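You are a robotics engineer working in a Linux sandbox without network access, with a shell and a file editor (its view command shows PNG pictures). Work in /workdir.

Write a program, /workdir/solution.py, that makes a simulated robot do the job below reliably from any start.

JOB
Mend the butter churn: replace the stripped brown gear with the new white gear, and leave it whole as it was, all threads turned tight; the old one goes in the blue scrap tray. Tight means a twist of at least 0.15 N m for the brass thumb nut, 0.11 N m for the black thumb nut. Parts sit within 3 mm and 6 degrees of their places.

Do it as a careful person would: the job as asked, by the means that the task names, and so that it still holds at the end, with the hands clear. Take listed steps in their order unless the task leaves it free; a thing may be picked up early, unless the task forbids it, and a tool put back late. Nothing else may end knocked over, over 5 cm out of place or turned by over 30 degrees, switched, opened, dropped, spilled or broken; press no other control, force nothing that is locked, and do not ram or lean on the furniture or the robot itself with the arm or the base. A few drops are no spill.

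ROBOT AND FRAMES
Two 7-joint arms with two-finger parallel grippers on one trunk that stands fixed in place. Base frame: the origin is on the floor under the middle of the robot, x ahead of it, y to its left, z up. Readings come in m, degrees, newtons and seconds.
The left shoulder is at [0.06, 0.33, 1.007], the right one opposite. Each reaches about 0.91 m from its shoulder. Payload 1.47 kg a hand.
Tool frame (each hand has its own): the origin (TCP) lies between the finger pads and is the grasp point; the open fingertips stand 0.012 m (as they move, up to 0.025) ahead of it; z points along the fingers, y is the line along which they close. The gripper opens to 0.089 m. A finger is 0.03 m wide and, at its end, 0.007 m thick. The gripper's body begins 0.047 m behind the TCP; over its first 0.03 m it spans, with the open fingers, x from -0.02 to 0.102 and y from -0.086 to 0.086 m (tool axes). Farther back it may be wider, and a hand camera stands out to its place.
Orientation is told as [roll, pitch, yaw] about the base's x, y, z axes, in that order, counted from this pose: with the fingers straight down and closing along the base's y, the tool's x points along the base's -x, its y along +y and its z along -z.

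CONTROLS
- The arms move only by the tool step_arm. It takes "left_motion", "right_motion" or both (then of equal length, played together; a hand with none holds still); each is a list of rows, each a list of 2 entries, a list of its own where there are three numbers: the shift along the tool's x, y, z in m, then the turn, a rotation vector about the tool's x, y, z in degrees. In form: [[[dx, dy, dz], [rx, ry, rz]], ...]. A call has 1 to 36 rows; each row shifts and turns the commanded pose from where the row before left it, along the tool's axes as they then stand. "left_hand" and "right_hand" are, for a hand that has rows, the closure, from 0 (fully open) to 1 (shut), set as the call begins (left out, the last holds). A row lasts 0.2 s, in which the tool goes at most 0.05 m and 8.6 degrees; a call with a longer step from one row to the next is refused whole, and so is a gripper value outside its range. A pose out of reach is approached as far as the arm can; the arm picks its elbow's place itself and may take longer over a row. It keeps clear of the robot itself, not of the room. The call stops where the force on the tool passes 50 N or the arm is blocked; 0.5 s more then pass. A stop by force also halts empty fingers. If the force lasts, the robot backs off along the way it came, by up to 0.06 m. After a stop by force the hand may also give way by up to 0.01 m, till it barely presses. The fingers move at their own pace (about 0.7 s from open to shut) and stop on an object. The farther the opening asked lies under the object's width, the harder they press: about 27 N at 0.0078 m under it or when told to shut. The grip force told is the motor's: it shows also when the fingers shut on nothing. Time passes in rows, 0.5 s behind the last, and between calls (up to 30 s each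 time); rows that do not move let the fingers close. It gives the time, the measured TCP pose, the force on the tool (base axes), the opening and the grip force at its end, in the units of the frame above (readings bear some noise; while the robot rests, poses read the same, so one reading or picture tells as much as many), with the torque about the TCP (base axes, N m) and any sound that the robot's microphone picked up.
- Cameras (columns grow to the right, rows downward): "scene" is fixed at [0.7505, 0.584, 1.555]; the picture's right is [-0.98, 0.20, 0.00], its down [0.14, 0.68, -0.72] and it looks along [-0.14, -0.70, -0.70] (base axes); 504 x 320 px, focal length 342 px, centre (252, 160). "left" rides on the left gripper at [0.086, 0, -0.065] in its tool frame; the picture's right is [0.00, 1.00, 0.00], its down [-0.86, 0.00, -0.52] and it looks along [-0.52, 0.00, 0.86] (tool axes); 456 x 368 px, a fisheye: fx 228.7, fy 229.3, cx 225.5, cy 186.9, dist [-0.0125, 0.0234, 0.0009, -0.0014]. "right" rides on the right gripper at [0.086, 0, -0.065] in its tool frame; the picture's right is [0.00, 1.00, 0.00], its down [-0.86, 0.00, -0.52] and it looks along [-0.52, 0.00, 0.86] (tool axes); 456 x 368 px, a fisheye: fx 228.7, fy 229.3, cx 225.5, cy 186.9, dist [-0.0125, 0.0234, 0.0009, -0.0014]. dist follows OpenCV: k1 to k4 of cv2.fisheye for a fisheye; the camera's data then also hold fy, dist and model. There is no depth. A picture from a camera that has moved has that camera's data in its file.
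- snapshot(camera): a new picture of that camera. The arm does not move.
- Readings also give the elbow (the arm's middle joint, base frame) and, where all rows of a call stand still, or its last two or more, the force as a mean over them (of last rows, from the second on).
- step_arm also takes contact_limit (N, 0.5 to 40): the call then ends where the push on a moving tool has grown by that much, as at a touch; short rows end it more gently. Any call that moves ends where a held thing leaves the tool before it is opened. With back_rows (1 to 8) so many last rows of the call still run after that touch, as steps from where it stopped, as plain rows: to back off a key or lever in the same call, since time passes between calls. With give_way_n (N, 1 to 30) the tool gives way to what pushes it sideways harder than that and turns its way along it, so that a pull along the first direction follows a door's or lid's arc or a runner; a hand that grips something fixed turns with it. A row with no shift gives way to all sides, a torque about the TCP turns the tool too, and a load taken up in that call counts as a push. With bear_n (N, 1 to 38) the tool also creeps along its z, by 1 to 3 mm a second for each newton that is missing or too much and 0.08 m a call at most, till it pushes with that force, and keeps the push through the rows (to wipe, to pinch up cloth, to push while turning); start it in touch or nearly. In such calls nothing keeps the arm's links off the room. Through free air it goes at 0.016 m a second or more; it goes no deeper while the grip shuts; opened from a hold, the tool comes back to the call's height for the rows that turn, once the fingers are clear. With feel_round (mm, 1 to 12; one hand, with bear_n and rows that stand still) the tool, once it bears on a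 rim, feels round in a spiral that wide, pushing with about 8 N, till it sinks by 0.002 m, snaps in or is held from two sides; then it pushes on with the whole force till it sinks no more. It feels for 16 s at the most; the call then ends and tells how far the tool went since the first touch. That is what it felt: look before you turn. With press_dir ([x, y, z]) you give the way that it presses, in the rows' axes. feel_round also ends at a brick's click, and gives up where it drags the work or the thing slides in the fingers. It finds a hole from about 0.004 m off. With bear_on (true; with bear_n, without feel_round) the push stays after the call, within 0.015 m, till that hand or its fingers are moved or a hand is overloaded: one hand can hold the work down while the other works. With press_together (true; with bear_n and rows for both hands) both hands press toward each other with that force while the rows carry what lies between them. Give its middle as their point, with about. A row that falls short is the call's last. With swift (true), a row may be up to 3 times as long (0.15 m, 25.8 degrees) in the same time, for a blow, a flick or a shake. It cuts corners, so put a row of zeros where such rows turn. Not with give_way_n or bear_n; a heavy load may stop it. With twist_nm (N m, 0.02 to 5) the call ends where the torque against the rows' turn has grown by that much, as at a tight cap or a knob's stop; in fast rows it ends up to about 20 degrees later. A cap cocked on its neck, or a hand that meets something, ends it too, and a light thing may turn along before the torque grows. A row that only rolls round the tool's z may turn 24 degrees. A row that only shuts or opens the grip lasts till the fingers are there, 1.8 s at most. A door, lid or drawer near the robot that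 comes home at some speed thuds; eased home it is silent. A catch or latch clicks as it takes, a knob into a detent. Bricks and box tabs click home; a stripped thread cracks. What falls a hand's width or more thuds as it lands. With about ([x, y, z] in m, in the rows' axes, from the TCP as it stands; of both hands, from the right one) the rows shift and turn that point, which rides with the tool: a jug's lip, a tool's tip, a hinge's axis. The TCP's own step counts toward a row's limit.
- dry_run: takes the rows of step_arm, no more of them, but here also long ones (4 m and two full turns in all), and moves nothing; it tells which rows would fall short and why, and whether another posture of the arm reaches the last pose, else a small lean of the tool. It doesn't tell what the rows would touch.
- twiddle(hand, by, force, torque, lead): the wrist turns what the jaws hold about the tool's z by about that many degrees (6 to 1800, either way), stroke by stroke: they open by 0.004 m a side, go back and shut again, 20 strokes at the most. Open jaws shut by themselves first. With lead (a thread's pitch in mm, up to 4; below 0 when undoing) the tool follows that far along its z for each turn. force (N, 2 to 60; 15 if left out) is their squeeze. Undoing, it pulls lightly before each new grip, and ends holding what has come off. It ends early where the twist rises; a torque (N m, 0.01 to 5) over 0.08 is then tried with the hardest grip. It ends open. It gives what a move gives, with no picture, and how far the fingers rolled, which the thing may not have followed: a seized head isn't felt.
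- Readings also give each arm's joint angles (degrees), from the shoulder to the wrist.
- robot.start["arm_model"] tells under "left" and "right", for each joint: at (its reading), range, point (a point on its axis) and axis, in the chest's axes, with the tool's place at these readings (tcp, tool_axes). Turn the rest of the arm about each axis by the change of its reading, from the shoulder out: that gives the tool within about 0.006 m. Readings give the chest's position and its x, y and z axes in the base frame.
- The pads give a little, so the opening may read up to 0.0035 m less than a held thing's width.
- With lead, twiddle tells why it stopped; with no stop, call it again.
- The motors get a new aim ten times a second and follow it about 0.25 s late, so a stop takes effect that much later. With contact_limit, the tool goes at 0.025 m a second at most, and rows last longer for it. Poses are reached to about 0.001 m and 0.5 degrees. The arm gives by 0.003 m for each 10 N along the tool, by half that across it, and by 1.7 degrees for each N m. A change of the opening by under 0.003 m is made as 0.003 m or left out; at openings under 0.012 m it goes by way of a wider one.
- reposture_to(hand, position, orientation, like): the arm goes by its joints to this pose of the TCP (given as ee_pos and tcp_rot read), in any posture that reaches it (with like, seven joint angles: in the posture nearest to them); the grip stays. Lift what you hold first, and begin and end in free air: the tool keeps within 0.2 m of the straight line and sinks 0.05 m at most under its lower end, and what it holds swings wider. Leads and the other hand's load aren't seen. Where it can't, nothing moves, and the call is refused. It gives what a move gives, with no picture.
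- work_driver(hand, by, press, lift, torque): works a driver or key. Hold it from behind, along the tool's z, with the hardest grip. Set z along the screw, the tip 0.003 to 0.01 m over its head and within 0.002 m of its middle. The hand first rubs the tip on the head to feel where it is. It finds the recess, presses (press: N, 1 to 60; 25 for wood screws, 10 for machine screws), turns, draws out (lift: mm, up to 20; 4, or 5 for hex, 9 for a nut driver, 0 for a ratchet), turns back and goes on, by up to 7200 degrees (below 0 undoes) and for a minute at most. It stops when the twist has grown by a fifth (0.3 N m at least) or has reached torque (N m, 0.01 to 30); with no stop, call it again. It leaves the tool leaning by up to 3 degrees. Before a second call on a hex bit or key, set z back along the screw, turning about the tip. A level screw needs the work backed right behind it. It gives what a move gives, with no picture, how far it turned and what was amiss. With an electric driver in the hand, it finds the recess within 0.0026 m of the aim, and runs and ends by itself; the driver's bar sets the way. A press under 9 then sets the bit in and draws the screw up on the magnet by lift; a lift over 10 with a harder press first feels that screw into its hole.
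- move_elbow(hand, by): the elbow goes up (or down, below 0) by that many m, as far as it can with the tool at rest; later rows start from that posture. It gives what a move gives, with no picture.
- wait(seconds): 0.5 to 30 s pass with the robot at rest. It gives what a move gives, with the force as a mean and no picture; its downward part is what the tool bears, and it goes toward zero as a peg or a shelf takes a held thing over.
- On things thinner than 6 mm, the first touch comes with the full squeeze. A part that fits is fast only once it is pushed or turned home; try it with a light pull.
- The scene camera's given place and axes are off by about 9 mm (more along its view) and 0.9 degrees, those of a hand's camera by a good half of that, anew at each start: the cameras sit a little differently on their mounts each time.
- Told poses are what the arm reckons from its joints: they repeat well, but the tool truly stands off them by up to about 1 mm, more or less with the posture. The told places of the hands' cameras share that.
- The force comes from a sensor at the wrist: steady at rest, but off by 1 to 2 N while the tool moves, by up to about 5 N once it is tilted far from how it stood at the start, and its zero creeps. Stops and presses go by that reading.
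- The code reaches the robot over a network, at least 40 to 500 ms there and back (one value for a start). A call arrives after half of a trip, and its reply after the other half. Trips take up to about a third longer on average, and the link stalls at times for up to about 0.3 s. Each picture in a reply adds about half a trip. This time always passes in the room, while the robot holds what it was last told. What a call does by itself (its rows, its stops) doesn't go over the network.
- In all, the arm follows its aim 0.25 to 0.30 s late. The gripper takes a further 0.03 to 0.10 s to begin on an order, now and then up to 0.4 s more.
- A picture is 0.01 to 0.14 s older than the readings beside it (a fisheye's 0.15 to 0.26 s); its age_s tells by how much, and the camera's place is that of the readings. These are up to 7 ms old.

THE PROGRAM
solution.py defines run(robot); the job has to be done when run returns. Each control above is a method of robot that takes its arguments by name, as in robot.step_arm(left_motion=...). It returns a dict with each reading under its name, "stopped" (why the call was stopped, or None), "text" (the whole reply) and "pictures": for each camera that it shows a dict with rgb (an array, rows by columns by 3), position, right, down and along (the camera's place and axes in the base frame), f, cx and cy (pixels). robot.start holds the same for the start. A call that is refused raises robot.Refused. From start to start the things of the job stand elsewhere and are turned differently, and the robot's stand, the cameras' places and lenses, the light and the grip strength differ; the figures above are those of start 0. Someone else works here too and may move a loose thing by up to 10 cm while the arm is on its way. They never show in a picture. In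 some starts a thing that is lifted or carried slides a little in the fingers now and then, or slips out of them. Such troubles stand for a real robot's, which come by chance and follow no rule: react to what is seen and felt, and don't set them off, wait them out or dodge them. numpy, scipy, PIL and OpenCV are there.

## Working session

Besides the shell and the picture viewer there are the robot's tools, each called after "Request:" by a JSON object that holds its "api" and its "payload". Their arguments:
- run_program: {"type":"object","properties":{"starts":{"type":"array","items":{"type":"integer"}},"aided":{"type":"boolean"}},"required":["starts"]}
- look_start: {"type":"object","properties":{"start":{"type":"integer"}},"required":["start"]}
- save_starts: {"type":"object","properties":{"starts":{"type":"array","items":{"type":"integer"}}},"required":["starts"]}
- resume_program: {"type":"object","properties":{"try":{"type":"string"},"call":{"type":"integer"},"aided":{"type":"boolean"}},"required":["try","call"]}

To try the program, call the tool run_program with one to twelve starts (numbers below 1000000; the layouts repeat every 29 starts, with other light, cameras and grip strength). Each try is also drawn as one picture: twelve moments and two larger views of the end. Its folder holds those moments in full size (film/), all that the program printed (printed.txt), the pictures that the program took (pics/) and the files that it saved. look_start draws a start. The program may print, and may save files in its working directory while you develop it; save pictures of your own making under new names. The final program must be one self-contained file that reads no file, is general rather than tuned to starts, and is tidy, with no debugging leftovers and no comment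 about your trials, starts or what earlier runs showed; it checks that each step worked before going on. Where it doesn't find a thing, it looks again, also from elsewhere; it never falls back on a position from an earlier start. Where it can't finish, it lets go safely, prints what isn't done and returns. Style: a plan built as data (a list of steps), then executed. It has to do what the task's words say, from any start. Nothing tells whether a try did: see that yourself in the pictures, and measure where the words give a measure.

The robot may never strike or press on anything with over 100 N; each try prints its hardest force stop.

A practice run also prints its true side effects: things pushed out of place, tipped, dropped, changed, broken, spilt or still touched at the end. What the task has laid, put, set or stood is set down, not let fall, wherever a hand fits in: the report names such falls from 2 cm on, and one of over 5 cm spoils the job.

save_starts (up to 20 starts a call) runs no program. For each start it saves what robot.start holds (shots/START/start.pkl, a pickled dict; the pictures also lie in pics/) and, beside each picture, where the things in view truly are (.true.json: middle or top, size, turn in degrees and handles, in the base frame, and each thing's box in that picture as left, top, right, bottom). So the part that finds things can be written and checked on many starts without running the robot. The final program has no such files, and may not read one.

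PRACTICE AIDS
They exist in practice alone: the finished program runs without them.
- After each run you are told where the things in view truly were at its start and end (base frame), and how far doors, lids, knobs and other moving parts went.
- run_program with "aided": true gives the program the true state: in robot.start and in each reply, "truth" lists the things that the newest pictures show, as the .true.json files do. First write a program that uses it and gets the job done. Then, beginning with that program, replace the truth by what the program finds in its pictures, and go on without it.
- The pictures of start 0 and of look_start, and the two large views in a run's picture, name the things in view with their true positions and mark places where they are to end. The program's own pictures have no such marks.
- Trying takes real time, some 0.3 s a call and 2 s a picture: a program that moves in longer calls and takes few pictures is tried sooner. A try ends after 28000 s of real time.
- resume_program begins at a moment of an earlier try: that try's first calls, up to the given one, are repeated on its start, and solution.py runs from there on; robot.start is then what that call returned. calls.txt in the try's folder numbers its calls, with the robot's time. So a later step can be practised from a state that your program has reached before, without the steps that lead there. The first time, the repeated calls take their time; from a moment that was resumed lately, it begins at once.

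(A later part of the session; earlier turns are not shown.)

```bash
cd /workdir; cat src/g_job.py
```

```text
# ---------------------------------------------------------------- handling things on the table

TILTS = (0.0, 8.0, 16.0, 24.0, 31.0, 38.0, 45.0)
RIGHTING = (-15.0, 60.0)        # the tilts at which a fallen part is picked up and set down
UPENDING = (-24.0, 78.0)        # and those at which the cover is, to turn it over
END_X = 0.034           # how far from its middle it is taken for that
CHAMFER = 0.03          # the most that the cover's top face seems to show of one
CLEAR = 0.016           # between a carried part and what it passes over
ASTRIDE = 0.012         # an opening for touching, which has room for the post
NEEDS = (ROOMY + 0.008, ROOMY, 2 * LEAST_GAP)       # room round a free spot, from the wished to the least
CHURN_MOVES = sorted(product((0.0, -0.04, 0.04), np.arange(-0.15, 0.16, 0.05), (0.0,), (0.0, -30.0, 30.0, -55.0, 55.0)),
                     key=lambda move: norm(move[:2]) + abs(move[3]) / 800)
CHURN_GRIP_X = -0.008   # where the gripper's body clears the black nut


class Handler(Scout):
    """Picks things up and sets them down."""

    def __init__(self, robot):
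        super().__init__(robot)
        self.churn_home = None

    def seize(self, hand, thing):
        if "churn" in (thing.name, thing.where):
            hand.comply(6, opening=0.0)
        else:
            hand.grip(0.0)
        if abs(hand.opening - thing.width) > 0.003:
            self.release(hand, thing)
            raise Trouble(f"the {hand.side} hand has missed the {thing.name}")

    def release(self, hand, thing, back=0.03):
        hand.grip(wide_for(thing))
        self.check(hand, hand.move(backed(hand.aim, back)))

    def come_down(self, hand, thing, pose, distance):
        """Brings the open fingers round a thing."""
        self.go(hand, backed(pose, distance), opening=wide_for(thing), settle=1)
        if hand.move(pose, step=0.005, contact_limit=5, settle=1):
            hand.move(backed(hand.aim, distance))
            raise Trouble(f"something is in the way of the fingers at the {thing.name}")

    def grasp(self, way, thing, need=LEAST_GAP, place=None):
        """The pose with which a thing on the table is taken, where it is or at another place, and the room there."""
        place = thing.place if place is None else place
        turns = ALL_ROUND if thing.round else self.turns_for(thing) if way == self.upright else np.array([0.0, 180.0])
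        return self.room.grasp(way, thing, place, need, turns + (0.0 if thing.round else place[3]))

    def turns_for(self, thing):
        """The hand's yaws against a thing's own with which the wrist can have it on the churn."""
        seat = self.seat_of(thing)
        return np.array([turn for turn in (0.0, 180.0)
                         if abs(wrap(seat[3] + turn - self.right.outward(seat))) <= WRIST_RANGE + 8])

    def pick(self, way, thing):
        hand = way.hand
        if not hand.calibrated:
            self.calibrate(hand, self.tray)
        pose, _ = self.grasp(way, thing)
        self.locate(hand, thing, None if pose is None else pose[3], 0.16)
        pose, _ = self.grasp(way, thing)
        if pose is None:
            raise Trouble(f"the {hand.side} hand can't get at the {thing.name}")
        self.come_down(hand, thing, pose, min(thing.height, 0.04) + 0.015)
        self.seize(hand, thing)
        if thing.pitch and not way.tilt:
            self.centre(hand, thing)
        hand.take(thing, way)
        hand.hold[1] = 0.0
        self.check(hand, hand.move(shifted(hand.aim, dz=0.025), step=0.0125))

    def centre(self, hand, nut):
        """Centres a nut between the fingers by a second grip across the first, where there is room to turn."""
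        for turn in (90, -90, 60, -60):
            poses = sampled([hand.aim, shifted(hand.aim, yaw=turn)], 1.0, 5.0)
            at_elbow = hand.elbow_room(hand.reading("joint angles"), poses, self.room.wall)
            if min(self.room.access(hand, poses, nut).min(), at_elbow) > 2 * LEAST_GAP:
                hand.grip(nut.width + 0.012)
                hand.roll(poses[-1, 3])
                self.seize(hand, nut)
                nut.place[:2] = hand.pose[:2]
                return

    def hover_over(self, hand, place, need):
        """The pose that has the held thing a little over a place, if there is room and a way there."""
        pose, _ = self.room.grasp(hand.way, hand.held, place, need)
        if pose is None:
            return None
        pose = shifted(hand.pose_for(place, pose[3]), dz=hand.held.slack + CLEAR)
        return pose if self.room.route(hand, pose, hand.opening) else None

    def put(self, hand, place, where="table", need=LEAST_GAP):
        """Sets the held thing down by touch."""
        thing, pose = hand.held, self.hover_over(hand, place, need)
        if pose is None:
            raise Trouble(f"the {hand.side} hand can't get to the {where}")
        self.go(hand, pose)
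        touched = hand.feel(-thing.slack - CLEAR - 0.018, 3, step=0.004)
        self.check(hand)
        rests = touched and hand.held_place[2] < place[2] + thing.slack + 0.002
        if not rests or (where == "tray" and not self.in_place(hand, self.tray)):
            hand.move(shifted(pose, dz=0.01))
            raise Trouble(f"the {thing.name} doesn't come to rest where it should")
        hand.give_up(where)
        thing.place[2] = place[2]
        self.release(hand, thing, min(thing.height, 0.04) + 0.015)

    def free_spots(self, thing, near, *ways):
        """Spots where all these grips have room for a thing, and that room; roomy ones first."""
        for need, spot in product(NEEDS, self.room.spots(thing, near, ways)):
            if all(self.room.grasp(way, thing, spot, need)[1] for way in ways):
                yield spot, need

    def lay_aside(self, hand, near, *ways, suits=None):
        """Sets what the hand holds on a free spot, from where its own grip and these others can take it again."""
        thing = hand.held
        for spot, need in self.free_spots(thing, near, hand.way, *ways):
            pose = self.hover_over(hand, spot, need) if self.leaves_room(thing, spot) else None
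            if pose is not None:
                place = np.r_[spot[:3], pose[3] + hand.hold[3]]
                if all(self.grasp(way, thing, need, place)[1] for way in ways) and (not suits or suits(place, need)):
                    return self.put(hand, spot, need=need)
        raise Trouble(f"there is no room for the {thing.name}")

    def leaves_room(self, thing, spot):
        """Whether the cover, if it has yet to come off, will find a spot with a thing at this one."""
        if self.cover.where != "churn" or self.things["brown gear"].where != "churn":
            return True
        spots = self.room.spots(self.cover, self.churn.place, [self.upright])
        return any(self.room.grasp(self.upright, self.cover, other, 2 * LEAST_GAP)[1]
                   for other in spots[norm(spots - spot) > 0.06 + thing.radius])

    def ways(self, thing, place=None, need=LEAST_GAP):
        """The grips that can take a thing where it is, or else have it at a place, each with its merit."""
        merits, backs = {}, (0.0, 0.012) if thing.tall else (0.0,)
        for hand, tilt, back in product((self.right, self.left), TILTS, backs):
            way = Grip(hand, tilt, back)
            _, room = self.grasp(way, thing, need) if place is None else self.room.grasp(way, thing, place, need)
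            if room:
                merits[way] = 1000 * room - 0.3 * tilt - 600 * back - 4 * (not hand.calibrated)
        return merits

    def relay(self, thing, firsts, lasts):
        """The best short chain of grips from the first ones to the last, each sharing a spot with the next."""
        def meet(a, b):
            if (a, b) not in known:
                known[a, b] = any(self.free_spots(thing, thing.place, a, b))
            return known[a, b]

        known, bridges = {}, [[]] + [[Grip(self.right, tilt)] for tilt in TILTS[3::2]]
        ends = sorted(product(firsts, lasts), key=lambda ends: -firsts[ends[0]] - lasts[ends[1]])
        chains = [[a] for a, b in ends if a == b] + [[a, *bridge, b] for bridge in bridges for a, b in ends[:6]]
        for chain in chains:
            if all(map(meet, chain, chain[1:])):
                return chain
        raise Trouble(f"the {thing.name} can't be brought where it has to go")

    def hand_on(self, thing, chain, near):
        """Passes a thing along a chain of grips, by way of the table, till it stands ready for the last one."""
        for way, following in zip(chain, chain[1:]):
            if thing.where != "hand":
                self.pick(way, thing)
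            self.lay_aside(way.hand, near, following)

    def at_hand(self, thing):
        return self.grasp(self.upright, thing, 2 * LEAST_GAP)[1] > 0

    def free_up(self, thing):
        """Sees to it that some grip has room to take a thing from the table."""
        if self.at_hand(thing) or self.ways(thing, need=ROOMY if thing.tall else LEAST_GAP):
            return
        moved = (thing is self.crank and self.move_by_knob()) or (not thing.tall and self.drag(thing))
        if not moved and not self.make_way(thing, lambda: self.ways(thing, need=ROOMY)):
            self.clear_round(thing)

    def move_by_knob(self):
        """Carries the crank by its knob to where its hub can be taken; tells whether a hand had room for that."""
        def frees_hub(place, _):
            crank.place = np.r_[point_of(place, -KNOB.x), place[3]]
            return self.ways(crank, need=ROOMY)

        crank = self.crank
        knob = replace(crank, solids=tuple(replace(solid, x=solid.x - KNOB.x) for solid in crank.solids), round=True,
                       width=KNOB.width, grip_z=0.043, place=np.r_[point_of(crank.place, KNOB.x), crank.place[3]])
        crank.where = "lost"        # till it is seen again
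        if not self.ways(knob):
            self.make_way(knob, lambda: self.ways(knob, need=ROOMY))
        ways = self.ways(knob)
        if ways:
            way = max(ways, key=ways.get)
            self.come_down(way.hand, knob, self.grasp(way, knob)[0], 0.04)
            self.seize(way.hand, knob)
            self.carry_off(knob, way, frees_hub)
        self.retrieve(crank)
        return bool(ways)

    def carry_off(self, thing, way, suits=None):
        """Lifts what the fingers have just closed on, and sets it down on a free spot with that grip."""
        hand = way.hand
        hand.take(thing, way)
        self.check(hand, hand.move(shifted(hand.aim, dz=0.04), step=0.0125))
        self.lay_aside(hand, thing.place, *([self.upright] if hand is self.right else []), suits=suits)

    def clear_round(self, thing):
        """Lays the parts that hem a thing in farther off."""
        reserved, self.room.reserved = self.room.reserved, [thing.place]
        for other in self.room.standing([thing]):
            close = thing.distance(placed(other.shell(0.01), other.place)).min() < 0.04
            ways = self.ways(other) if close and other.seat and other.where == "table" else {}
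            if ways:
                way = max(ways, key=ways.get)
                self.pick(way, other)
                self.lay_aside(way.hand, other.place)
        self.room.reserved = reserved

    def bring_near(self, thing):
        """Brings a part to where the upright right hand can take it."""
        self.free_up(thing)
        if not self.at_hand(thing):
            self.hand_on(thing, self.relay(thing, self.ways(thing), {self.upright: 0}), thing.place)

    def drag(self, thing):
        """Slides a flat thing as little as will let a grip take it; tells whether that could be done."""
        start, top = thing.place, point_of(thing.place, z=thing.face[1])
        for length, way in product((0.035, 0.06, 0.09, 0.13), heading(ALL_ROUND[::2])[:, :2]):
            thing.place = start + [*length * way, 0.0, 0.0]
            helps = self.room.read(self.room.inland, thing.place[None])[0] > 0.04 and self.ways(thing, need=ROOMY)
            thing.place = start
            for tilt, hand, turn in product(TILTS, (self.right, self.left), (0.0, 90.0, -90.0)) if helps else ():
                pose = tool_pose(top + 0.03 * UP, hand.outward(top) + turn, tilt)
                track = sampled([pose, shifted(pose, *length * way)], 0.008, 5.0)
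                clear = self.room.gaps(hand, track, ASTRIDE, load_of(thing, start, pose), [thing]).min() > 0
                if clear and self.room.route(hand, shifted(pose, dz=0.015), ASTRIDE):
                    self.press_and_slide(hand, thing, pose, length * way)
                    return True
        return False

    def press_and_slide(self, hand, thing, pose, shift):
        hand.grip(ASTRIDE)
        self.go(hand, shifted(pose, dz=0.015), settle=1)
        if not hand.feel(-0.03, 3):
            raise Trouble(f"the {thing.name} isn't felt")
        start = shifted(hand.aim, dz=-0.002)
        self.check(hand, hand.move(start, shifted(start, *shift), shifted(start, *shift, dz=0.02), step=0.006))
        thing.place[:2] += shift
        self.locate(hand, thing, height=0.16)

    def tip_back(self, thing, place):
        """Takes a part that lies with its top toward the place's yaw, and sets it down tipped back by the wrist.

        A part that the hands can't take that way round is only brought nearer.  Tells where it is then.
        """
        def choice(need=LEAST_GAP):
            for way, turns, fallen.width, last_tilt in plans:
                pose, _ = self.room.grasp(way, fallen, place, need, place[3] + turns)
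                if pose is not None:
                    return way.hand, pose, last_tilt
            return None

        size = min(max(thing.radius, 0.7 * thing.height), 0.035)
        fallen = Thing(thing.name, (cylinder(2 * size, 0.0, 0.03),), (), True, grip_z=0.028, slack=0.03, place=place)
        hands = (self.right, self.left)
        plans = [(Grip(hand, tilt), 180.0 + np.array(turns), 0.03, RIGHTING[1])
                 for tilt, hand, turns in product((RIGHTING[0], 0.0), hands, ([0.0], [-10.0, 10.0]))]
        plans += [(Grip(hand, tilt), 180.0 + np.linspace(-spread, spread, 13), min(2 * size, 0.06), tilt)
                  for spread, tilt, hand in product((45.0, 120.0), (*TILTS, RIGHTING[1] - 5), hands)]
        if not (choice() or self.make_way(fallen, lambda: choice(ROOMY))):
            raise Trouble(f"the {thing.name} lies out of reach")
        hand, pose, last_tilt = choice()
        self.come_down(hand, fallen, pose, 0.05)
        if hand.grip(0.0) < 0.008:
            raise Trouble(f"the {hand.side} hand has missed the {thing.name}")
        fallen.width = hand.opening
        self.carry_off(fallen, Grip(hand, last_tilt))
        return fallen.place

    def face_up(self, cover):
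        """Sees to it that the cover, if it has fallen, lies flat and the right way up.

        The chamfer of its underside shows only against the sheen that it has from some sides.
        """
< truncated lines 282-429 >
....002, seat[2])
        _, place = search([view], marks, cells, np.arange(0.0, 360.0, 5.0), norm(cells - seat[:3]) < 0.002)
        place, _ = fit([view], marks, np.r_[seat[:3], place[3]], free=(3,))
        self.crank_turn = wrap(place[3] - self.churn.place[3])
        self.note(self.churn, self.churn.place)

    def seat_pose(self, thing, yaw, above=0.0):
        position = point_of(self.seat_of(thing), z=thing.grip_z + above)
        return tool_pose(position, self.right.wrist_yaw(position, yaw))

    # ------------------------------------------------------------ taking apart

    def reserve_spot(self):
        """Keeps the safest spot on the table free for the cover, of which the fingers get the least hold."""
        spots = self.free_spots(self.cover, self.churn.place + BESIDE_CHURN, self.upright)
        self.room.reserved = [spot for spot, _ in islice(spots, 1)]

    def remove(self, name):
        thing = self.things[name]
        if thing is self.cover:
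            self.room.reserved = []
        if thing.where == "churn":
            self.take_off(thing)
        for hand in (self.right, self.left):
            if hand.held is thing:
                self.lay_aside(hand, self.churn.place + BESIDE_CHURN)

    def scrap(self, name):
        """Takes a gear off the churn and stands it in the tray, by way of the table where the tray is far."""
        gear = self.things[name]
        if gear.where == "tray":
            return
        holder = self.left if self.left.held else self.right
        if gear.where == "hand":
            self.locate(holder, self.tray, height=0.22)
        elif gear.where == "table":
            self.free_up(gear)
        firsts = {"churn": {self.upright: 0}, "hand": {holder.way: 0}}.get(gear.where) or self.ways(gear)
        chain = self.relay(gear, firsts, self.ways(gear, self.tray_floor()))
        hand = chain[-1].hand
        if gear.where == "churn":
            if len(chain) == 1:
                self.locate(hand, self.tray, height=0.22)
            self.take_off(gear)
        self.hand_on(gear, chain, self.tray.place)
        if gear.where == "table":
            if hand.calibrated:
                self.locate(hand, self.tray, height=0.22)
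            self.pick(chain[-1], gear)
        self.put(hand, self.tray_floor(), "tray")
        view = self.locate(hand, self.tray, height=0.22)
        gear.where = "lost"
        place = self.spot(gear, [view], self.round_about(self.tray, 0.09))
        if place is None or not self.in_tray(place):
            raise Trouble(f"the {gear.name} isn't seen in the tray")
        gear.where = "tray"

    def tray_floor(self):
        return self.tray.place + [0.0, 0.0, TRAY_FLOOR, 0.0]

    def in_tray(self, place):
        return self.tray.distance(place[:3] + TRAY_FLOOR * UP) < 0

    def take_off(self, thing):
        hand = self.right
        if thing is self.crank:
            self.read_crank()
        else:
            self.locate(hand, self.churn)
        seat = self.seat_of(thing)
        above = 0.0
        if thing.pitch:
            hand.set_elbow([self.seat_pose(thing, hand.outward(seat) + WRIST_RANGE)], self.room.wall)
            above = max(self.feel_top(thing), 0.0)
        yaw = hand.outward(seat) - 65.0 * bool(thing.pitch) if thing.round else seat[3] + self.turns_for(thing)[0]
        self.come_down(hand, thing, self.seat_pose(thing, yaw, above), min(thing.height, 0.035) + 0.004)
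        self.seize(hand, thing)
        if thing.pitch:
            self.unscrew(thing, above / thing.pitch)
        thing.place[2] = hand.pose[2] - thing.grip_z
        hand.take(thing, self.upright)
        start = hand.aim
        stuck = hand.feel(seat[2] + thing.lift + CLEAR - thing.place[2], 8, step=0.005)
        self.check(hand)
        if stuck:
            hand.move(start, step=0.005, contact_limit=8)
            hand.give_up("churn")
            self.release(hand, thing)
            raise Trouble(f"the {thing.name} doesn't come off")

    # ------------------------------------------------------------ threads

    def follow(self, nut):
        """Corrects a nut's place along the line on which the fingers have centred on it."""
        pose = self.right.pose
        line = heading(pose[3] + 90.0)
        nut.place[:3] += line * dot(pose[:3] - nut.place[:3], line)

    def regrip(self, nut, yaw, turns):
        """Takes a new hold of a nut that is so many turns from its seat; tells the wrist's twist without it."""
        hand = self.right
        self.follow(nut)
        nut.place[2] = self.seat_of(nut)[2] + max(turns, 0.0) * nut.pitch
        hand.grip(nut.width + 0.012)
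        hand.aim = hand.pose
        hand.move(np.r_[hand.aim[:2], nut.place[2] + nut.grip_z + 0.001, hand.aim[3:]])
        hand.roll(yaw)
        hand.move(tool_pose(point_of(nut.place, z=nut.grip_z + 0.001), yaw), settle=2)
        idle = hand.reading("ft_torque")[2]
        self.seize(hand, nut)
        self.follow(nut)
        return idle

    def on_thread(self):
        """Tugs lightly at the nut in the hand."""
        hand, start = self.right, self.right.aim
        fast = hand.feel(0.01, 3.5, step=0.0007)
        if fast:
            hand.move(start)
        return fast

    def unscrew(self, nut, turns):
        hand = self.right
        middle = hand.outward(hand.aim)
        while turns < 2 * THREAD_TURNS:
            self.regrip(nut, middle - WRIST_RANGE, turns)
            hand.roll(middle + WRIST_RANGE, STROKE_RATE, 3, give_way_n=1)
            turns += WRIST_RANGE / 180
            if turns > THREAD_TURNS - 1.5 and not self.on_thread():
                return
        self.release(hand, nut)
        raise Trouble(f"the {nut.name} doesn't come off its thread")

    def start_thread(self, nut):
        """Turns the held nut under a light push till its thread has caught."""
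        hand = self.right
        middle, start = hand.outward(hand.aim), hand.aim
        for _ in range(3):
            cocked = hand.roll(middle - WRIST_RANGE, STROKE_RATE, 3, give_way_n=1, bear_n=4, twist_nm=0.08)
            self.check(hand)
            if not cocked and self.on_thread():
                return
            hand.roll(middle + WRIST_RANGE, STROKE_RATE, 3, give_way_n=1)
        hand.feel(start[2] + 0.012 - hand.aim[2], 8)
        raise Trouble(f"the {nut.name} doesn't catch its thread")

    def screw_down(self, nut):
        hand, turns, spare = self.right, THREAD_TURNS - WRIST_RANGE / 180, 0.025
        middle = hand.outward(hand.aim)
        while turns > -4:
            self.regrip(nut, middle + WRIST_RANGE, turns)
            seated = hand.roll(middle - WRIST_RANGE, STROKE_RATE, 3, give_way_n=1, twist_nm=0.08)
            turns -= WRIST_RANGE / 180
            if seated:
                if self.tighten(nut, self.regrip(nut, middle + 60, turns)) >= nut.tight + spare:
                    return
                spare = max(spare - 0.01, 0.005)        # a weak grip slips soon over the twist asked for
        self.release(hand, nut)
        raise Trouble(f"the {nut.name} doesn't get tight")

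    def tighten(self, nut, idle):
        """Turns on in small steps till the twist is well over that asked for; tells what the wrist read twice.

        The hand bears down, so that the churn neither slides nor rocks, as long as the fingertips stay clear of it.
        """
        hand, twists, lowest = self.right, [0.0, 0.0], self.right.aim[2] - 0.0025
        while len(twists) < 15 and min(twists[-2:]) < nut.tight + 0.045 and hand.aim[2] > lowest:
            hand.roll(hand.aim[3] - 4, rate=2, settle=2, give_way_n=3, bear_n=4)
            twists.append(hand.reading("ft_torque")[2] - idle)
        hand.comply(4)
        return sorted(twists)[-2]

    # ------------------------------------------------------------ putting together

    def install(self, name):
        thing, hand = self.things[name], self.right
        self.remove(name)
        if thing is self.crank:
            self.square_gear()
        if thing is self.cover:
            self.face_up(thing)
        self.bring_near(thing)
        seat = self.seat_of(thing)
        self.locate(hand, self.churn, hand.outward(seat) + 45.0 * bool(thing.pitch) if thing.round
                    else seat[3] + self.turns_for(thing)[0])
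        self.pick(self.upright, thing)
        self.insert(thing)
        if thing.pitch:
            self.start_thread(thing)
            hand.give_up("churn")
            self.screw_down(thing)
        else:
            hand.comply(8, bear_n=6)
            hand.give_up("churn")
        self.note(self.churn, self.churn.place + np.r_[thing.place[:2] - self.seat_of(thing)[:2], 0.0, 0.0])
        self.release(hand, thing, min(thing.height, 0.025) + 0.014)
        if self.feel_top(thing) > 0.002:
            raise Trouble(f"the {thing.name} isn't down on its seat")

    def insert(self, thing):
        """Lowers the held thing into its seat.  Where it stands on the post, the likeliest other place is tried.

        After a near miss the hole's lead-in nudges the hand toward the right place.
        """
        hand, seat = self.right, self.seat_of(thing)
        yaw = hand.outward(seat) + WRIST_RANGE * bool(thing.pitch) if thing.round else seat[3] - hand.hold[3]
        home = hand.pose_for(seat, hand.wrist_yaw(seat, yaw))
        self.go(hand, shifted(home, dz=thing.lift + CLEAR), settle=2)
        force, play, nudge = (3, 0.0006, 0.9) if thing.pitch else (9, 0.001, 0.5)
        offsets = grid([-0.005] * 2, [0.0051] * 2, 0.0001)[..., :2]
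        belief = prior = bell(norm(offsets), 0.0014)
        top = thing.lift
        for _ in range(12):
            tried, idle = hand.pose[:2] - home[:2], hand.reading("force")[:2]
            touched = hand.feel(home[2] - 0.011 - hand.aim[2], force, step=0.002 if thing.pitch else 0.004)
            self.check(hand)
            height = hand.pose[2] - home[2]
            if not touched or height < -0.004:
                break
            if height < (top - thing.lift + THREAD_TURNS * thing.pitch + 0.0015 if thing.pitch else thing.slack):
                return
            if height > top + 0.002:        # it has slid in the fingers: it may have been in the hole before
                top, belief = height, prior
            miss = norm(offsets - tried)
            lead_in = nudge * unit(offsets - tried) * ramp(miss, 0.0021, 0.0015)[..., None]
            agreement = bell(norm(hand.reading("force")[:2] - idle - lead_in), 0.35)
            belief = belief * (0.05 + ramp(miss, 0.7 * play, 1.4 * play)) * (0.1 + agreement)
            chance = ndimage.gaussian_filter(belief, 0.6 * play / 0.0001)
            offset = offsets[np.unravel_index(np.argmax(chance), chance.shape)]
            self.check(hand, hand.move(shifted(home, *tried, dz=top + 0.005), step=0.01, settle=1))
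            self.check(hand, hand.move(shifted(home, *offset, dz=top + 0.005), settle=2))
        hand.feel(home[2] + top + CLEAR - hand.aim[2], 8, step=0.005)
        raise Trouble(f"the {thing.name} doesn't go on")

    def square_gear(self):
        """Turns the gear's square so that its flats lie as the crank's will."""
        hand, gear = self.right, self.things["white gear"]
        self.locate(hand, self.churn)
        self.crank_turn = self.crank_home
        seat = self.seat_of(gear)
        yaw = hand.outward(seat) + wrap(self.seat_of(self.crank)[3] - hand.outward(seat), 90.0)
        pose = tool_pose(point_of(seat, z=SQUARE.bottom + 0.002 + tips_ahead(SQUARE.width)), yaw)
        self.come_down(hand, gear, pose, 0.03)
        if hand.grip(0.0) > SQUARE.width + 0.0015:
            hand.grip(0.032)
            hand.roll(yaw + 40)
            hand.grip(0.0)
            hand.roll(yaw, rate=10)
        flat = abs(hand.opening - SQUARE.width) < 0.0015
        self.release(hand, gear)
        if not flat:
            raise Trouble("the fingers don't find the flats of the gear")

    def point_crank(self):
        """Turns the crank back by its hub if it no longer points as it did."""
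        hand, crank = self.right, self.crank
        for _ in range(3):
            self.read_crank()
            off = wrap(self.crank_turn - self.crank_home)
            if abs(off) < 4:
                return
            self.come_down(hand, crank, self.seat_pose(crank, crank.place[3] + self.turns_for(crank)[0]), 0.04)
            self.seize(hand, crank)
            hand.roll(hand.aim[3] - off, STROKE_RATE, 3, give_way_n=1, twist_nm=0.1)
            self.release(hand, crank, 0.04)
        raise Trouble("the crank doesn't point as it did")

    # ------------------------------------------------------------ after trouble, and at the end

    def recover(self):
        """Looks for what has slipped out of a hand, and at the parts that it may have hit."""
        for thing in self.things.values():
            if thing.where == "lost":
                self.let_go()
                self.retrieve(thing)
                for other in self.room.standing([thing, self.churn]):
                    if thing.where == other.where == "table" and norm(other.place[:2] - thing.place[:2]) < 0.12:
                        self.locate(self.hand_near(other), other, height=0.16)

    def retrieve(self, thing):
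        """Takes a part that has dropped back onto its seat; one that has fallen further is stood on its foot."""
        if norm(thing.place[:2] - self.seat_of(thing)[:2]) < 0.006:
            thing.where = "churn"
            self.note(self.churn, self.churn.place)
            with suppress(Trouble):
                return self.take_off(thing)
        thing.where, thing.upset, thing.place[2], top = "lost", True, self.room.table_z, 0.0
        for _ in range(8):
            lie, place = self.lie_of(thing)
            scrapped = self.in_tray(place) and thing.name == "brown gear"
            if lie is None or scrapped:
                thing.where = "tray" if scrapped else "table"
                return
            if thing.pitch:     # both ends look alike, so it is tipped on the way that it was tipped before
                place[3] = top + wrap(place[3] - top, 180.0) * (lie.tip < 180)
            thing.place = self.tip_back(thing, place)
            top = thing.place[3]
        raise Trouble(f"the {thing.name} can't be stood up")

    def empty_hands(self):
        for hand in (self.left, self.right):
            if hand.held:
                self.lay_aside(hand, hand.aim)

    def let_go(self):
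        """Lowers what a hand still holds till it rests on something, and opens the fingers."""
        for hand in (self.left, self.right):
            if hand.held:
                hand.feel(self.room.table_z - 0.01 - hand.held_place[2], 3, step=0.005)
                hand.give_up("table")
            if hand.reading("grip_force") > 5:
                hand.grip(hand.opening + 0.02)
                hand.feel(0.03, 5, step=0.005)

    def clear_hands(self):
        for hand in (self.left, self.right):
            self.go(hand, hand.rest)
```

```bash
cd /workdir; sed -n 276,432p src/g_job.py
```

```text
    def face_up(self, cover):
        """Sees to it that the cover, if it has fallen, lies flat and the right way up.

        The chamfer of its underside shows only against the sheen that it has from some sides.
        """
        bar, chamfer = CHAMFER, 0.0
        for handled in range(7):
            self.bring_near(cover)
            if not cover.upset:
                return
            for yaw, height in ((cover.place[3] + 90, 0.095), (cover.place[3] - 90, 0.095), (None, 0.16)):
                view = self.locate(self.right, cover, yaw, height)
                chamfer = max(chamfer, chamfer_seen(view, cover))
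            flat = handled or fit([view], cover.marks, cover.place)[1] > 0.85
            if flat and chamfer < bar:
                cover.upset = False
            elif flat and self.end_grip(cover.place):
                bar, chamfer = np.clip(chamfer / 2, bar, 1.5 * CHAMFER), 0.0
                self.turn_over(cover)
            else:
                chamfer = chamfer if flat else 0.0
                self.pick(self.upright, cover)
                self.lay_aside(self.right, cover.place, suits=self.end_grip)
        raise Trouble("the cover can't be laid the right way up")

    def end_grip(self, place, need=LEAST_GAP):
        """The point near an end of the cover, lying at a place, by which it can be turned over, and the pose there."""
        for yaw in place[3] + np.array([0.0, 180.0]):
            end = np.r_[place[:3] + END_X * heading(yaw), yaw]
            pose, _ = self.room.grasp(Grip(self.right, UPENDING[0]), self.cover, end, need, [yaw + 180.0])
            if pose is not None:
                return end, pose
        return None

    def turn_over(self, cover):
        """Stands the cover on its end, so far past upright that it sinks onto its other face as the hand leaves."""
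        hand, (end, pose) = self.right, self.end_grip(cover.place)
        upended = replace(cover, solids=(replace(COVER, x=-END_X),), round=True, grip_z=0.086, slack=0.07, place=end)
        self.come_down(hand, cover, pose, 0.025)
        self.seize(hand, cover)
        cover.where = "lost"        # till it is seen again
        self.carry_off(upended, Grip(hand, UPENDING[1]))
        self.check(hand, hand.move(backed(hand.aim, 0.05), step=0.01))
        cover.place = upended.place
        self.retrieve(cover)

    # ------------------------------------------------------------ moving the churn

    def make_way(self, thing, reached):
        """Moves the churn as little as will do, if it is what keeps the hands from a thing; tells whether it was."""
        churn, start = self.churn, self.churn.place
        others = [thing, *(other for other in self.room.standing([churn]) if other.where != "churn")]
        for place in start + CHURN_MOVES[1:]:
            if self.churn_fits(place) and self.churn_passes(place, others):
                self.note(churn, place)
                helps = reached()
                self.note(churn, start)
                if helps:
                    self.shift_churn(place)
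                    return True
        return False

    def churn_grip(self, place):
        """The pose that holds the churn by its housing, with the camera over the handle."""
        return tool_pose(point_of(place, CHURN_GRIP_X, self.churn.grip_z), self.right.wrist_yaw(place, place[3]))

    def churn_fits(self, place):
        """Whether the churn would stand on the table at a place, where the right hand can hold it and work on it."""
        above = [tool_pose(point_of(place, solid.x, solid.top + 0.05), 180.0) for solid in (STUD, POST)]
        poses = np.array([self.churn_grip(place), *above])
        return (self.room.read(self.room.inland, placed(self.churn.shell(0.01), place)).min() > 0.01
                and self.room.gaps(self.right, poses, FULL_OPENING, NO_LOAD, self.things.values()).min() > 0)

    def churn_passes(self, place, others):
        """Whether the churn keeps clear of other things on its way to a place, or draws away from them."""
        track = np.array([placed(self.churn.shell(0.01), at) for at in np.linspace(self.churn.place, place, 7)])
        gaps = [other.distance(track).min(1) for other in others]
        return all(gap.min() >= min(gap[0] - 0.001, MARGIN) for gap in gaps)

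    def shift_churn(self, place):
        """Lifts the churn just clear of the table, and stands it at a place close by."""
        hand, churn = self.right, self.churn
        self.locate(hand, churn, churn.place[3])
        self.come_down(hand, churn, self.churn_grip(churn.place), 0.06)
        self.seize(hand, churn)
        hand.take(churn, self.upright)
        end = hand.pose_for(place, place[3] - hand.hold[3])
        path = shifted(hand.aim, dz=0.009), shifted(end, dz=0.009), shifted(end, dz=-0.002)
        stopped = hand.move(*path, step=0.003, turn=3.0)
        hand.give_up("table")
        self.note(churn, np.r_[churn.place[:2], place[2], churn.place[3]])
        self.release(hand, churn, 0.06)
        self.check(hand, stopped)
        self.locate(hand, churn, place[3])
        if norm(churn.place[:2] - place[:2]) > 0.01 or abs(churn.place[3] - place[3]) > 6:
            raise Trouble("the churn hasn't come along")

    def restore_churn(self):
        """Brings the churn back if it was moved or has crept, unless a part that has yet to go on lies in the way."""
        self.locate(self.right, self.churn)
        off = self.churn.place - self.churn_home
        loose = [thing for thing in self.things.values() if thing.seat and thing.where == "table"]
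        if (norm(off[:2]) > 0.025 or abs(off[3]) > 15) and self.churn_passes(self.churn_home, loose):
            self.shift_churn(self.churn_home)


# ---------------------------------------------------------------- the job

THREAD_TURNS = 6.0      # from a nut's first catch to its seat
BESIDE_CHURN = np.array([0.0, -0.17, 0.0, 0.0])     # about where its parts are laid
STROKE_RATE = 9.5       # degrees a row; slow enough for the hand to give way, so that the churn stands still


class Job(Handler):
    """The steps of the repair.  Each can be begun again after trouble, from the state that the things are in."""

    def __init__(self, robot):
        super().__init__(robot)
        self.crank_home = 0.0

    def get_ready(self):
        for hand in (self.left, self.right):
            hand.straighten()

    def take_measure(self):
        """Calibrates the right camera on the churn, and feels the churn's height."""
        views = self.calibrate(self.right, self.churn, free=(0, 1, 2, 3))
        place = self.churn.place + [0, 0, self.feel_top(self.things["black nut"], 0.03), 0]
        self.room.table_z = place[2]
        self.note(self.churn, fit(views, self.marks(self.churn), place, seen=[self.churn.place] * len(views))[0])
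        self.read_table()
        self.read_crank()
        self.churn_home, self.crank_home = self.churn.place.copy(), self.crank_turn

    def feel_top(self, thing, doubt=0.012):
        """Touches a part on the churn with the fingertips, astride its post; tells how far it is above its seat."""
        hand = self.right
        top = point_of(self.seat_of(thing), *thing.face) + tips_ahead(ASTRIDE) * UP
        pose = tool_pose(top + doubt * UP, hand.wrist_yaw(top, hand.aim[3]))
        self.go(hand, pose, ignore=[thing], settle=1)
        touched = hand.grip(ASTRIDE) < ASTRIDE + 0.004 and hand.feel(-2 * doubt, 2.5, step=0.0015)
        above = hand.pose[2] - top[2]
        hand.move(pose)
        if not touched:
            raise Trouble(f"the {thing.name} isn't felt")
        return above

    def read_crank(self):
        """Notes which way the crank points on the churn, from a view in which it lies across."""
        middle = self.right.outward(self.churn.place)
        view = self.locate(self.right, self.churn, middle + wrap(self.crank.place[3] + 90 - middle, 180.0))
        seat, marks = self.seat_of(self.crank), self.crank.marks
        cells = grid(seat - 0.1, seat + 0.1, 0.002, seat[2])
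        _, place = search([view], marks, cells, np.arange(0.0, 360.0, 5.0), norm(cells - seat[:3]) < 0.002)
        place, _ = fit([view], marks, np.r_[seat[:3], place[3]], free=(3,))
        self.crank_turn = wrap(place[3] - self.churn.place[3])
```

```bash
cd /workdir; cat src/e_room.py src/f_eyes.py
```

```text
# ---------------------------------------------------------------- room to move

CELL = 0.005
MAP_LOW, MAP_HIGH = np.array([0.25, -1.0]), np.array([1.3, 1.0])
MARGIN = 0.015          # wanted between the arm and everything else
ROOMY = 0.012           # needed where the place can be chosen
LEAST_GAP = 0.003
ALL_ROUND = np.arange(0.0, 360.0, 10.0)


@dataclass(frozen=True)
class Grip:
    """A way to hold a thing: with the fingers tilted, and drawn back so that only their tips take it."""
    hand: Hand
    tilt: float = 0.0
    back: float = 0.0

    @property
    def reach(self):
        """About how far from the shoulder it has a thing on the table."""
        return self.hand.upper + self.hand.fore + self.hand.offset - 0.012 + 0.22 * np.sin(np.radians(self.tilt))


class Room:
    """The table top and what stands on and round it; finds poses and paths that keep clear."""

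    def __init__(self, things):
        self.things = things
        self.table_z = self.inland = self.open = self.wall = None
        self.reserved = []      # spots that had better stay free

    def cells(self):
        return grid(MAP_LOW, MAP_HIGH, CELL, self.table_z)

    def map_table(self, views):
        """Takes the wood that the views show for the table top.  Behind and beside it things may stand."""
        cells = self.cells()
        wood = np.max([view.plan("wood", cells) for view in views], 0) > 0.5
        labels, _ = ndimage.label(ndimage.binary_opening(wood, iterations=4))
        table = (labels == 1 + np.argmax(np.bincount(labels.ravel())[1:])).astype(np.uint8)
        hull = cv2.fillConvexPoly(np.zeros_like(table), cv2.convexHull(cv2.findNonZero(table)), 1)
        for thing in self.standing():
            table[norm(cells[..., :2] - thing.place[:2]) < thing.radius + 0.025] = 1
        table = ndimage.binary_fill_holes(table & hull)
        beside = ~table.any(0) & table.any(1)[:, None]
        blocked = ~table & (np.maximum.accumulate(table, 0) | beside)
        self.inland = CELL * ndimage.distance_transform_edt(table)
        self.open = CELL * (ndimage.distance_transform_edt(~blocked) - ndimage.distance_transform_edt(blocked))
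        self.wall = cells[0, table.sum(0) > 20, 1].min()

    @staticmethod
    def read(field, points):
        index = (points[..., :2] - MAP_LOW) / CELL
        return ndimage.map_coordinates(field, [index[..., 0], index[..., 1]], order=1, mode="nearest")

    def standing(self, ignore=()):
        return [thing for thing in self.things.values()
                if thing.place is not None and thing.where not in ("hand", "lost") and thing not in ignore]

    def gaps(self, hand, poses, opening, load, ignore=()):
        """For many poses: how far arm, hand and load stay from everything, and from the end of the reach."""
        spare, centres, radii = hand.spheres(poses, opening, load)
        height, fine = centres[..., 2] - self.table_z, radii < 0.01       # fingertips and load may touch the table
        board = 0.94 * self.read(self.open, centres - 0.35 * height[..., None] * [1.0, 0.0, 0.0])
        gap = np.min([np.maximum(board, height - 0.3), centres[..., 1] - self.wall, height + 0.05 * fine], 0)
        for thing in self.standing(ignore):
            near = norm(centres - thing.place[:3] - thing.height / 2 * UP) < thing.radius + thing.height / 2 + 0.1
            gap[near] = np.minimum(gap[near], thing.distance(centres[near]))
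        return np.minimum(np.minimum((gap - radii).min(1), 3 * spare), 0.05)

    def access(self, hand, poses, thing, load=NO_LOAD):
        """The gaps of open fingers that come down on a thing, or leave it, at these poses."""
        opening, tray = wide_for(thing), self.things["tray"]
        ignore = [thing, tray] if norm(poses[0, :2] - tray.place[:2]) < 0.02 else [thing]
        ways = np.vstack([poses, backed(poses, 0.03), backed(poses, 0.06), shifted(poses, dz=0.03)])
        return (self.gaps(hand, ways, opening, load, ignore) - hand.shuns(ways)).reshape(4, -1).min(0)

    def route(self, hand, goal, opening, ignore=(), rolling=False):
        """Poses that lead the hand to the goal by a short and clear way, or None.

        Where it can't leave or arrive as it is turned, it does so rolling from or to the middle of the wrist's range,
        where a leaning hand comes into the arm's plane.  It doesn't roll with the wrist straight, which would flip it.
        """
        def gaps(poses):
            return self.gaps(hand, poses, opening, hand.load, ignore)

        def vias(pose):
            inward = unit(((hand.chest if rolling else hand.shoulder) - pose[:3]) * [1, 1, 0])
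            heights = {max(pose[2], z) for z in (pose[2] + 0.02, *(self.table_z + np.arange(0.12, 0.45, 0.06)))}
            middle, turns = hand.outward(pose), [pose[3:]]
            if rolling:
                turns.append(np.r_[middle, pose[4:]])
            if rolling and norm(pose[4:]) > 20:
                turns += [tool_pose(pose[:3], middle, share * norm(pose[4:]))[3:] for share in (1.0, 0.3)]
            if hand.bent_back(pose) and norm(goal[3:] - start[3:]) > 25:
                turns = np.array(turns) * [1.0, 0.25, 0.25]
            poses = np.array([np.r_[(pose[:3] + pull * inward)[:2], z, turn] for turn, z, pull
                              in product(turns, sorted({pose[2], *heights}), (0.0, 0.04, 0.09, 0.16))])
            return [0] + [k for k in np.flatnonzero(gaps(poses) > LEAST_GAP) if k], poses

        def length(a, b):
            return max(norm(b[:3] - a[:3]), 0.002 * norm(b[3:] - a[3:])) + 0.3 * norm(b[:3] - a[:3])

        def penalty(a, b):
            key = (a.tobytes(), b.tobytes())
            if key not in known:
                poses = sampled([a, b], 0.01, 6.0)
                gap = gaps(poses)
                away = np.stack([norm(poses[:, :3] - end[:3]) for end in (start, goal)], 1)
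                need = np.minimum(MARGIN, np.min(ends - 0.001 + 0.2 * away, 1))
                risky = np.any(gap < np.minimum(need, LEAST_GAP))
                by_edge = ramp(self.read(self.inland, poses), 0.12, 0.0).mean() * length(a, b) * bool(hand.held)
                known[key] = np.inf if risky else 40 * np.max(need - gap, initial=0) + 3 * by_edge
            return known[key]

        start, known, best = hand.aim, {}, (np.inf, None)
        ends = gaps(np.array([start, goal]))
        (firsts, leaving), (seconds, arriving) = vias(start), vias(goal)
        paths = [[start, leaving[i], arriving[k], goal] for i, k in product(firsts, seconds)]
        for cost, path in sorted(((sum(map(length, p, p[1:])), p) for p in paths), key=lambda pair: pair[0]):
            for a, b in [path[:2], path[2:], path[1:3]]:
                cost += penalty(a, b) if cost < best[0] else 0.0
            best = min(best, (cost, path[1:]), key=lambda pair: pair[0])
        return best[1] if best[1] or rolling else self.route(hand, goal, opening, ignore, rolling=True)

    def viewpoint(self, hand, thing, points, yaw, height):
        """A pose, near a yaw, from which the hand's camera sees these points of a thing from about overhead."""
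        target = (points.min(0) + points.max(0)) / 2
        radial = unit((target - hand.shoulder) * [1, 1, 0])
        turns = (*np.arange(-90, 91, 22.5), -135, 135, 180)
        turn, lean, aside, back, extra = np.array(list(product(
            turns, (0, 12, 24, 36), (0.02, 0.05, 0.09), (0, 0.04, 0.09, 0.15), (0, 0.04)))).T
        poses = np.c_[np.zeros((len(turn), 3)), hand.wrist_yaw(target, yaw + turn), lean[:, None] * radial[:2]]
        offset = -aside[:, None] * heading(poses[:, 3]) - back[:, None] * radial
        eyes = target + offset + (height + extra)[:, None] * UP
        poses[:, :3] = eyes - axes_of(poses) @ CAMERA_AT
        rays = np.einsum("nki,nij->nkj", points - eyes[:, None], axes_of(poses))
        angles = np.degrees(np.arctan2(-rays[..., 0], rays[..., 2]))
        cut = np.mean((angles < -11) | (angles > free_view(hand) - 2) | (np.abs(rays[..., 1]) > rays[..., 2]), 1)
        sight = points[None, ::4, None] + np.linspace(0, 1, 12)[:, None] * (eyes[:, None] - points[::4])[:, :, None]
        others = [t for t in self.standing([thing]) if thing.where != "churn" and t.name == "churn"]
        hidden = sum(np.any(t.distance(sight) < 0.012, 2).mean(1) for t in others)
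        cost = 8 * (cut + hidden + (np.abs(turn) > 90)) + 10 * norm(offset) + lean / 40 + np.abs(turn) / 60 + 5 * extra
        cost[(self.gaps(hand, poses, hand.opening, hand.load) < MARGIN) | hand.shuns(poses)] = np.inf
        if not np.isfinite(cost.min()):
            raise Trouble(f"the {hand.side} hand can't get a view of the {thing.name}")
        return poses[np.argmin(cost)]

    def grasp(self, grip, thing, place, need=ROOMY, yaws=ALL_ROUND):
        """The best pose with which a grip takes or leaves a thing at a place, and the room there; else None."""
        hand, yaws = grip.hand, grip.hand.wrist_yaw(place, np.asarray(yaws, float))
        poses = tool_pose(np.tile(point_of(place, z=thing.grip_z), (len(yaws), 1)), yaws, np.full(len(yaws), grip.tilt))
        poses = backed(poses, grip.back)
        tips = tips_ahead(thing.width) * np.cos(np.radians(grip.tilt)) + 0.015 * abs(np.sin(np.radians(grip.tilt)))
        poses[:, 2] = np.maximum(poses[:, 2], place[2] + tips + 0.002)
        gaps = self.access(hand, poses, thing, hand.load if hand.held is thing else NO_LOAD)
        best = np.argmax(np.minimum(gaps, 0.03) - np.abs(yaws - hand.outward(place)) / 18000 - (gaps < need))
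        return (poses[best], min(gaps[best], 0.03)) if gaps[best] >= need else (None, 0.0)

    def spots(self, thing, near, grips):
        """Free places on the table that these grips may reach, the best first."""
        spots = self.cells()[::3, ::3].reshape(-1, 3)
        inland = self.read(self.inland, spots) - 0.6 * thing.radius
        spare = np.min([grip.reach - norm(spots[:, :2] - grip.hand.shoulder[:2]) for grip in grips], 0)
        cost = 0.5 * norm(spots[:, :2] - near[:2]) + 12 * np.maximum(0.12 - inland, 0) ** 2
        cost += np.where((inland < 0.02) | (spare < 0), np.inf, 2 * np.maximum(0.035 - spare, 0))
        for spot in self.reserved:
            cost += 4 * np.maximum(0.1 + 0.6 * thing.radius - norm(spots - spot[:3]), 0)
        for other in self.standing([thing]):
            distance = np.min([other.distance(spots + z * UP) for z in (0.0, 0.16)], 0) - 0.6 * thing.radius
            wanted = 0.1 if other.height > 0.05 else 0.05
            cost += np.where(distance > 0.025, 2 * np.maximum(wanted - distance, 0), np.inf)
        best = np.argsort(cost)[:np.isfinite(cost).sum()]
        return np.c_[spots, np.zeros(len(spots))][np.r_[best[:80], best[80::3]]]


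def wide_for(thing):
    return min(thing.width + 0.026, 0.086)


def free_view(hand):
    """The angle from the fingers' direction up to which neither they nor their load hide the view."""
    rays = hand.load[:, :3] - CAMERA_AT
    return float(np.min(np.degrees(np.arctan2(-rays[:, 0], rays[:, 2])) - 2, initial=FREE_VIEW))
# ---------------------------------------------------------------- finding the things

SURVEY = [(0.57, -0.33, 30.0), (0.57, -0.11, 30.0), (0.57, 0.11, 30.0),     # x, y and tilt of the right hand
          (0.68, 0.02, 40.0), (0.70, -0.18, 40.0), (0.70, -0.34, 40.0), (0.48, -0.2, 30.0)]
SEEN = 0.42             # the least score of a thing that is there


class Scout:
    """Moves the hands through free air and keeps the things' places up to date."""

    def __init__(self, robot):
        self.robot, self.things = robot, make_things()
        self.churn, self.tray = self.things["churn"], self.things["tray"]
        self.cover, self.crank = self.things["cover"], self.things["crank"]
        self.left, self.right = Hand(robot, "left"), Hand(robot, "right")
        self.room, self.upright = Room(self.things), Grip(self.right)
        self.crank_turn, self.overviews = 0.0, []

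    def check(self, hand, stopped=None):
        """Makes sure that a move went through and that the hand still has its load."""
        thing = hand.held
        if thing and abs(hand.opening - thing.width) > 0.005:
            hand.give_up("lost")
            hand.grip(wide_for(thing))
            hand.feel(0.03, 5, step=0.005)
            raise Trouble(f"the {thing.name} has slipped out of the {hand.side} hand")
        if stopped:
            raise Trouble(f"the {hand.side} hand was stopped: {stopped}")

    def go(self, hand, goal, opening=None, ignore=(), settle=0):
        if not hand.held and hand.reading("grip_force") > 5:
            hand.grip(hand.opening + 0.02)
        other = self.left if hand is self.right else self.right
        if goal is not hand.rest and norm(other.aim[:3] - other.rest[:3]) > 0.01:
            self.go(other, other.rest)
        path = self.room.route(hand, goal, max(hand.opening, opening or 0.0), ignore)
        parts = path and ([path[:2], path[2:]] if hand.bent_back(goal) else [path])
        if not parts or not all(self.travel(hand, part, opening=opening, settle=settle) for part in parts):
            hand.dead_ends = np.vstack([hand.dead_ends, goal])
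            hand.feel(0.015, 5, step=0.005)     # so that the next attempt begins higher up
            raise Trouble(f"the {hand.side} hand has no clear way")

    def travel(self, hand, path, **options):
        """Follows a path, in halves where the elbow has to be set anew on the way; tells whether it had room."""
        if hand.set_elbow(path, self.room.wall) > -0.005:
            self.check(hand, hand.move(*path, **options))
            return True
        poses = sampled([hand.aim, *path], 0.035, 8.0)
        return len(poses) > 4 and all(self.travel(hand, half, **options) for half in np.array_split(poses, 2))

    def snap(self, hand):
        return View(self.robot.snapshot(camera=hand.side)["pictures"][hand.side], hand.mount, free_view(hand))

    def marks(self, thing):
        if thing is not self.churn or self.cover.where != "churn":
            return thing.marks
        marks = [Mark(COVERED, "red", 0.9, "far")]
        for nut in (nut for nut in self.things.values() if nut.pitch and nut.where == "churn"):
            x, z = nut.seat
            marks.append(Mark(cylinder(nut.width, z, z + nut.height, x), nut.marks[0].colour, 0.2, ""))
        return marks

    def seat_of(self, thing):
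        turn = self.crank_turn if thing is self.crank else 0.0
        return np.r_[point_of(self.churn.place, *thing.seat), self.churn.place[3] + turn]

    def note(self, thing, place):
        """Notes a thing's place, and that of what it carries."""
        for other in self.things.values():
            if thing is self.tray and other.where == "tray":
                other.place[:2] += place[:2] - thing.place[:2]
        thing.place = place
        for other in self.things.values():
            if thing is self.churn and other.where == "churn":
                other.place = self.seat_of(other)

    def spot(self, thing, views, cells, least=SEEN):
        """Looks for a thing on the table in these views; gives its place, or None."""
        beneath = (self.cover, self.tray) if thing.where == "lost" else (self.cover,)      # it may lie on these
        bare = [t for t in self.things.values() if t.where == thing.name or t in beneath and t.where == "table"]
        for view in views:
            view.hide([] if thing is self.churn else self.room.standing([thing, *bare]))
        allowed = np.min([norm(cells - hand.shoulder) for hand in (self.left, self.right)], 0) < 1.1
        if self.room.inland is not None:
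            allowed &= self.room.read(self.room.inland, cells) > 0.01
        yaws = [0.0] if thing.round else np.arange(0.0, 180.0 if thing is self.tray else 360.0, 7.5)
        if thing is self.churn and thing.place is not None:
            yaws = thing.place[3] + np.arange(-60.0, 61.0, 7.5)
        score, place = search(views, self.marks(thing), cells, yaws, allowed)
        return place if score > least else None

    def overview(self, index):
        x, y, tilt = SURVEY[index]
        pose = tool_pose(np.array([x, y, self.right.shoulder[2] + 0.14]), 180.0, tilt)
        if self.room.inland is None:
            self.check(self.right, self.right.move(pose, settle=1))
        else:
            if index == 0:      # each round of the table winds the arm up a little
                self.go(self.right, self.right.rest)
                self.right.straighten()
            self.go(self.right, pose, settle=1)
        return self.snap(self.right)

    def survey(self):
        """Looks over the table for its height and extent, the churn, the tray and the new gear."""
        views = self.overviews = [self.overview(index) for index in range(3)]

        def agreement(z):
            blue = np.sort([view.plan("blue", grid(MAP_LOW, MAP_HIGH, 0.01, z)) for view in views], 0)
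            return blue[-2].sum() / (blue[-1].sum() + 10)

        self.room.table_z = max(np.arange(0.5, 0.95, 0.01), key=agreement) - TRAY.top / 2
        self.find(self.churn, views)
        place, _ = fit(views, self.marks(self.churn), self.churn.place, free=(0, 1, 2, 3), spans=(8, 5, 3, 2))
        self.room.table_z = place[2]
        self.note(self.churn, place)
        self.read_table()

    def read_table(self):
        self.find(self.tray, self.overviews)
        self.room.map_table(self.overviews)
        self.find(self.things["white gear"], self.overviews)

    def find(self, thing, views=()):
        """Searches the whole table, in the given views and then from more and more viewpoints."""
        views = list(views)
        for index in range(len(views), len(SURVEY) + 1):
            place = self.spot(thing, views, self.room.cells()) if len(views) > 1 else None
            if place is not None:
                return self.note(thing, place)
            views += [self.overview(index)] if index < len(SURVEY) else []
        raise Trouble(f"the {thing.name} is nowhere to be seen")

    def locate(self, hand, thing, yaw=None, height=0.19):
        """Takes a close look at a thing, till it is seen where it was last noted; gives that view."""
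        marks = self.marks(thing)
        for _ in range(4):
            points = placed(np.vstack([mark.solid.shell(0.012) for mark in marks if mark.edge]), thing.place)
            wanted = hand.outward(thing.place) if yaw is None else yaw
            self.go(hand, self.room.viewpoint(hand, thing, points, wanted, height), settle=1)
            view = self.snap(hand)
            place = self.spot(thing, [view], self.round_about(thing, 0.19))
            if place is None:
                self.find(thing)
                continue
            starts = [place, thing.place] if thing is self.churn else [place]     # the cover may merge with its red
            fits = [fit([view], marks, start, free=(0, 1) if thing.round else (0, 1, 3)) for start in starts]
            place, share = max(fits, key=lambda pair: pair[1])
            moved = norm(place[:2] - thing.place[:2])
            self.note(thing, place)
            if moved < 0.02 and (share > 0.3 or not hand.calibrated or thing.where == "lost"):
                return view
        raise Trouble(f"the {thing.name} can't be made out")

    def round_about(self, thing, distance):
        return grid(thing.place - distance, thing.place + distance, 0.002, self.room.table_z)

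    def hand_near(self, thing):
        return self.left if thing.place[1] > 0.2 else self.right

    def lie_of(self, thing):
        """Finds a part that has fallen; tells how it lies and where to take it, unless it stands on its foot."""
        try:
            view = self.locate(self.hand_near(thing), thing, height=0.16)
        except Trouble:
            self.find(thing)
            raise
        if thing.lies and self.spot(thing, [view], self.round_about(thing, 0.12), thing.standing) is None:
            ground = self.round_about(thing, max(thing.radius, thing.height) + 0.012)
            return best_lie(view, thing, ground[self.room.read(self.room.inland, ground) > 0.005])
        if thing.pitch and shows_hole(view, thing):
            return Lie(180.0), thing.place
        return None, thing.place

    def in_place(self, hand, thing):
        """Whether the hand's camera, from where it is, sees a thing's outline where it was noted."""
        place, share = fit([self.snap(hand)], thing.marks, thing.place, spans=(12, 6, 3))
        return share > 0.3 and norm(place[:2] - thing.place[:2]) < 0.012

    def calibrate(self, hand, thing, free=(0, 1, 3)):
        """Finds how the hand's camera sits on its mount, from several views of one thing."""
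        views, places = [], []
        for turn, height in ((0, 0.3), (-80, 0.19), (0, 0.17), (80, 0.19)):
            views.append(self.locate(hand, thing, hand.outward(thing.place) + turn, height))
            places.append(thing.place)
        place, share = fit(views, self.marks(thing), thing.place, free, (5, 3, 1.5, 1.5), places)
        if share < 0.7 or np.abs(hand.mount[:3]).max() > 0.025 or np.ptp(places, axis=0)[:2].max() > 0.03:
            hand.mount[:] = 0
            raise Trouble(f"the views of the {thing.name} don't agree")
        self.note(thing, place)
        hand.calibrated = True
        return views
```

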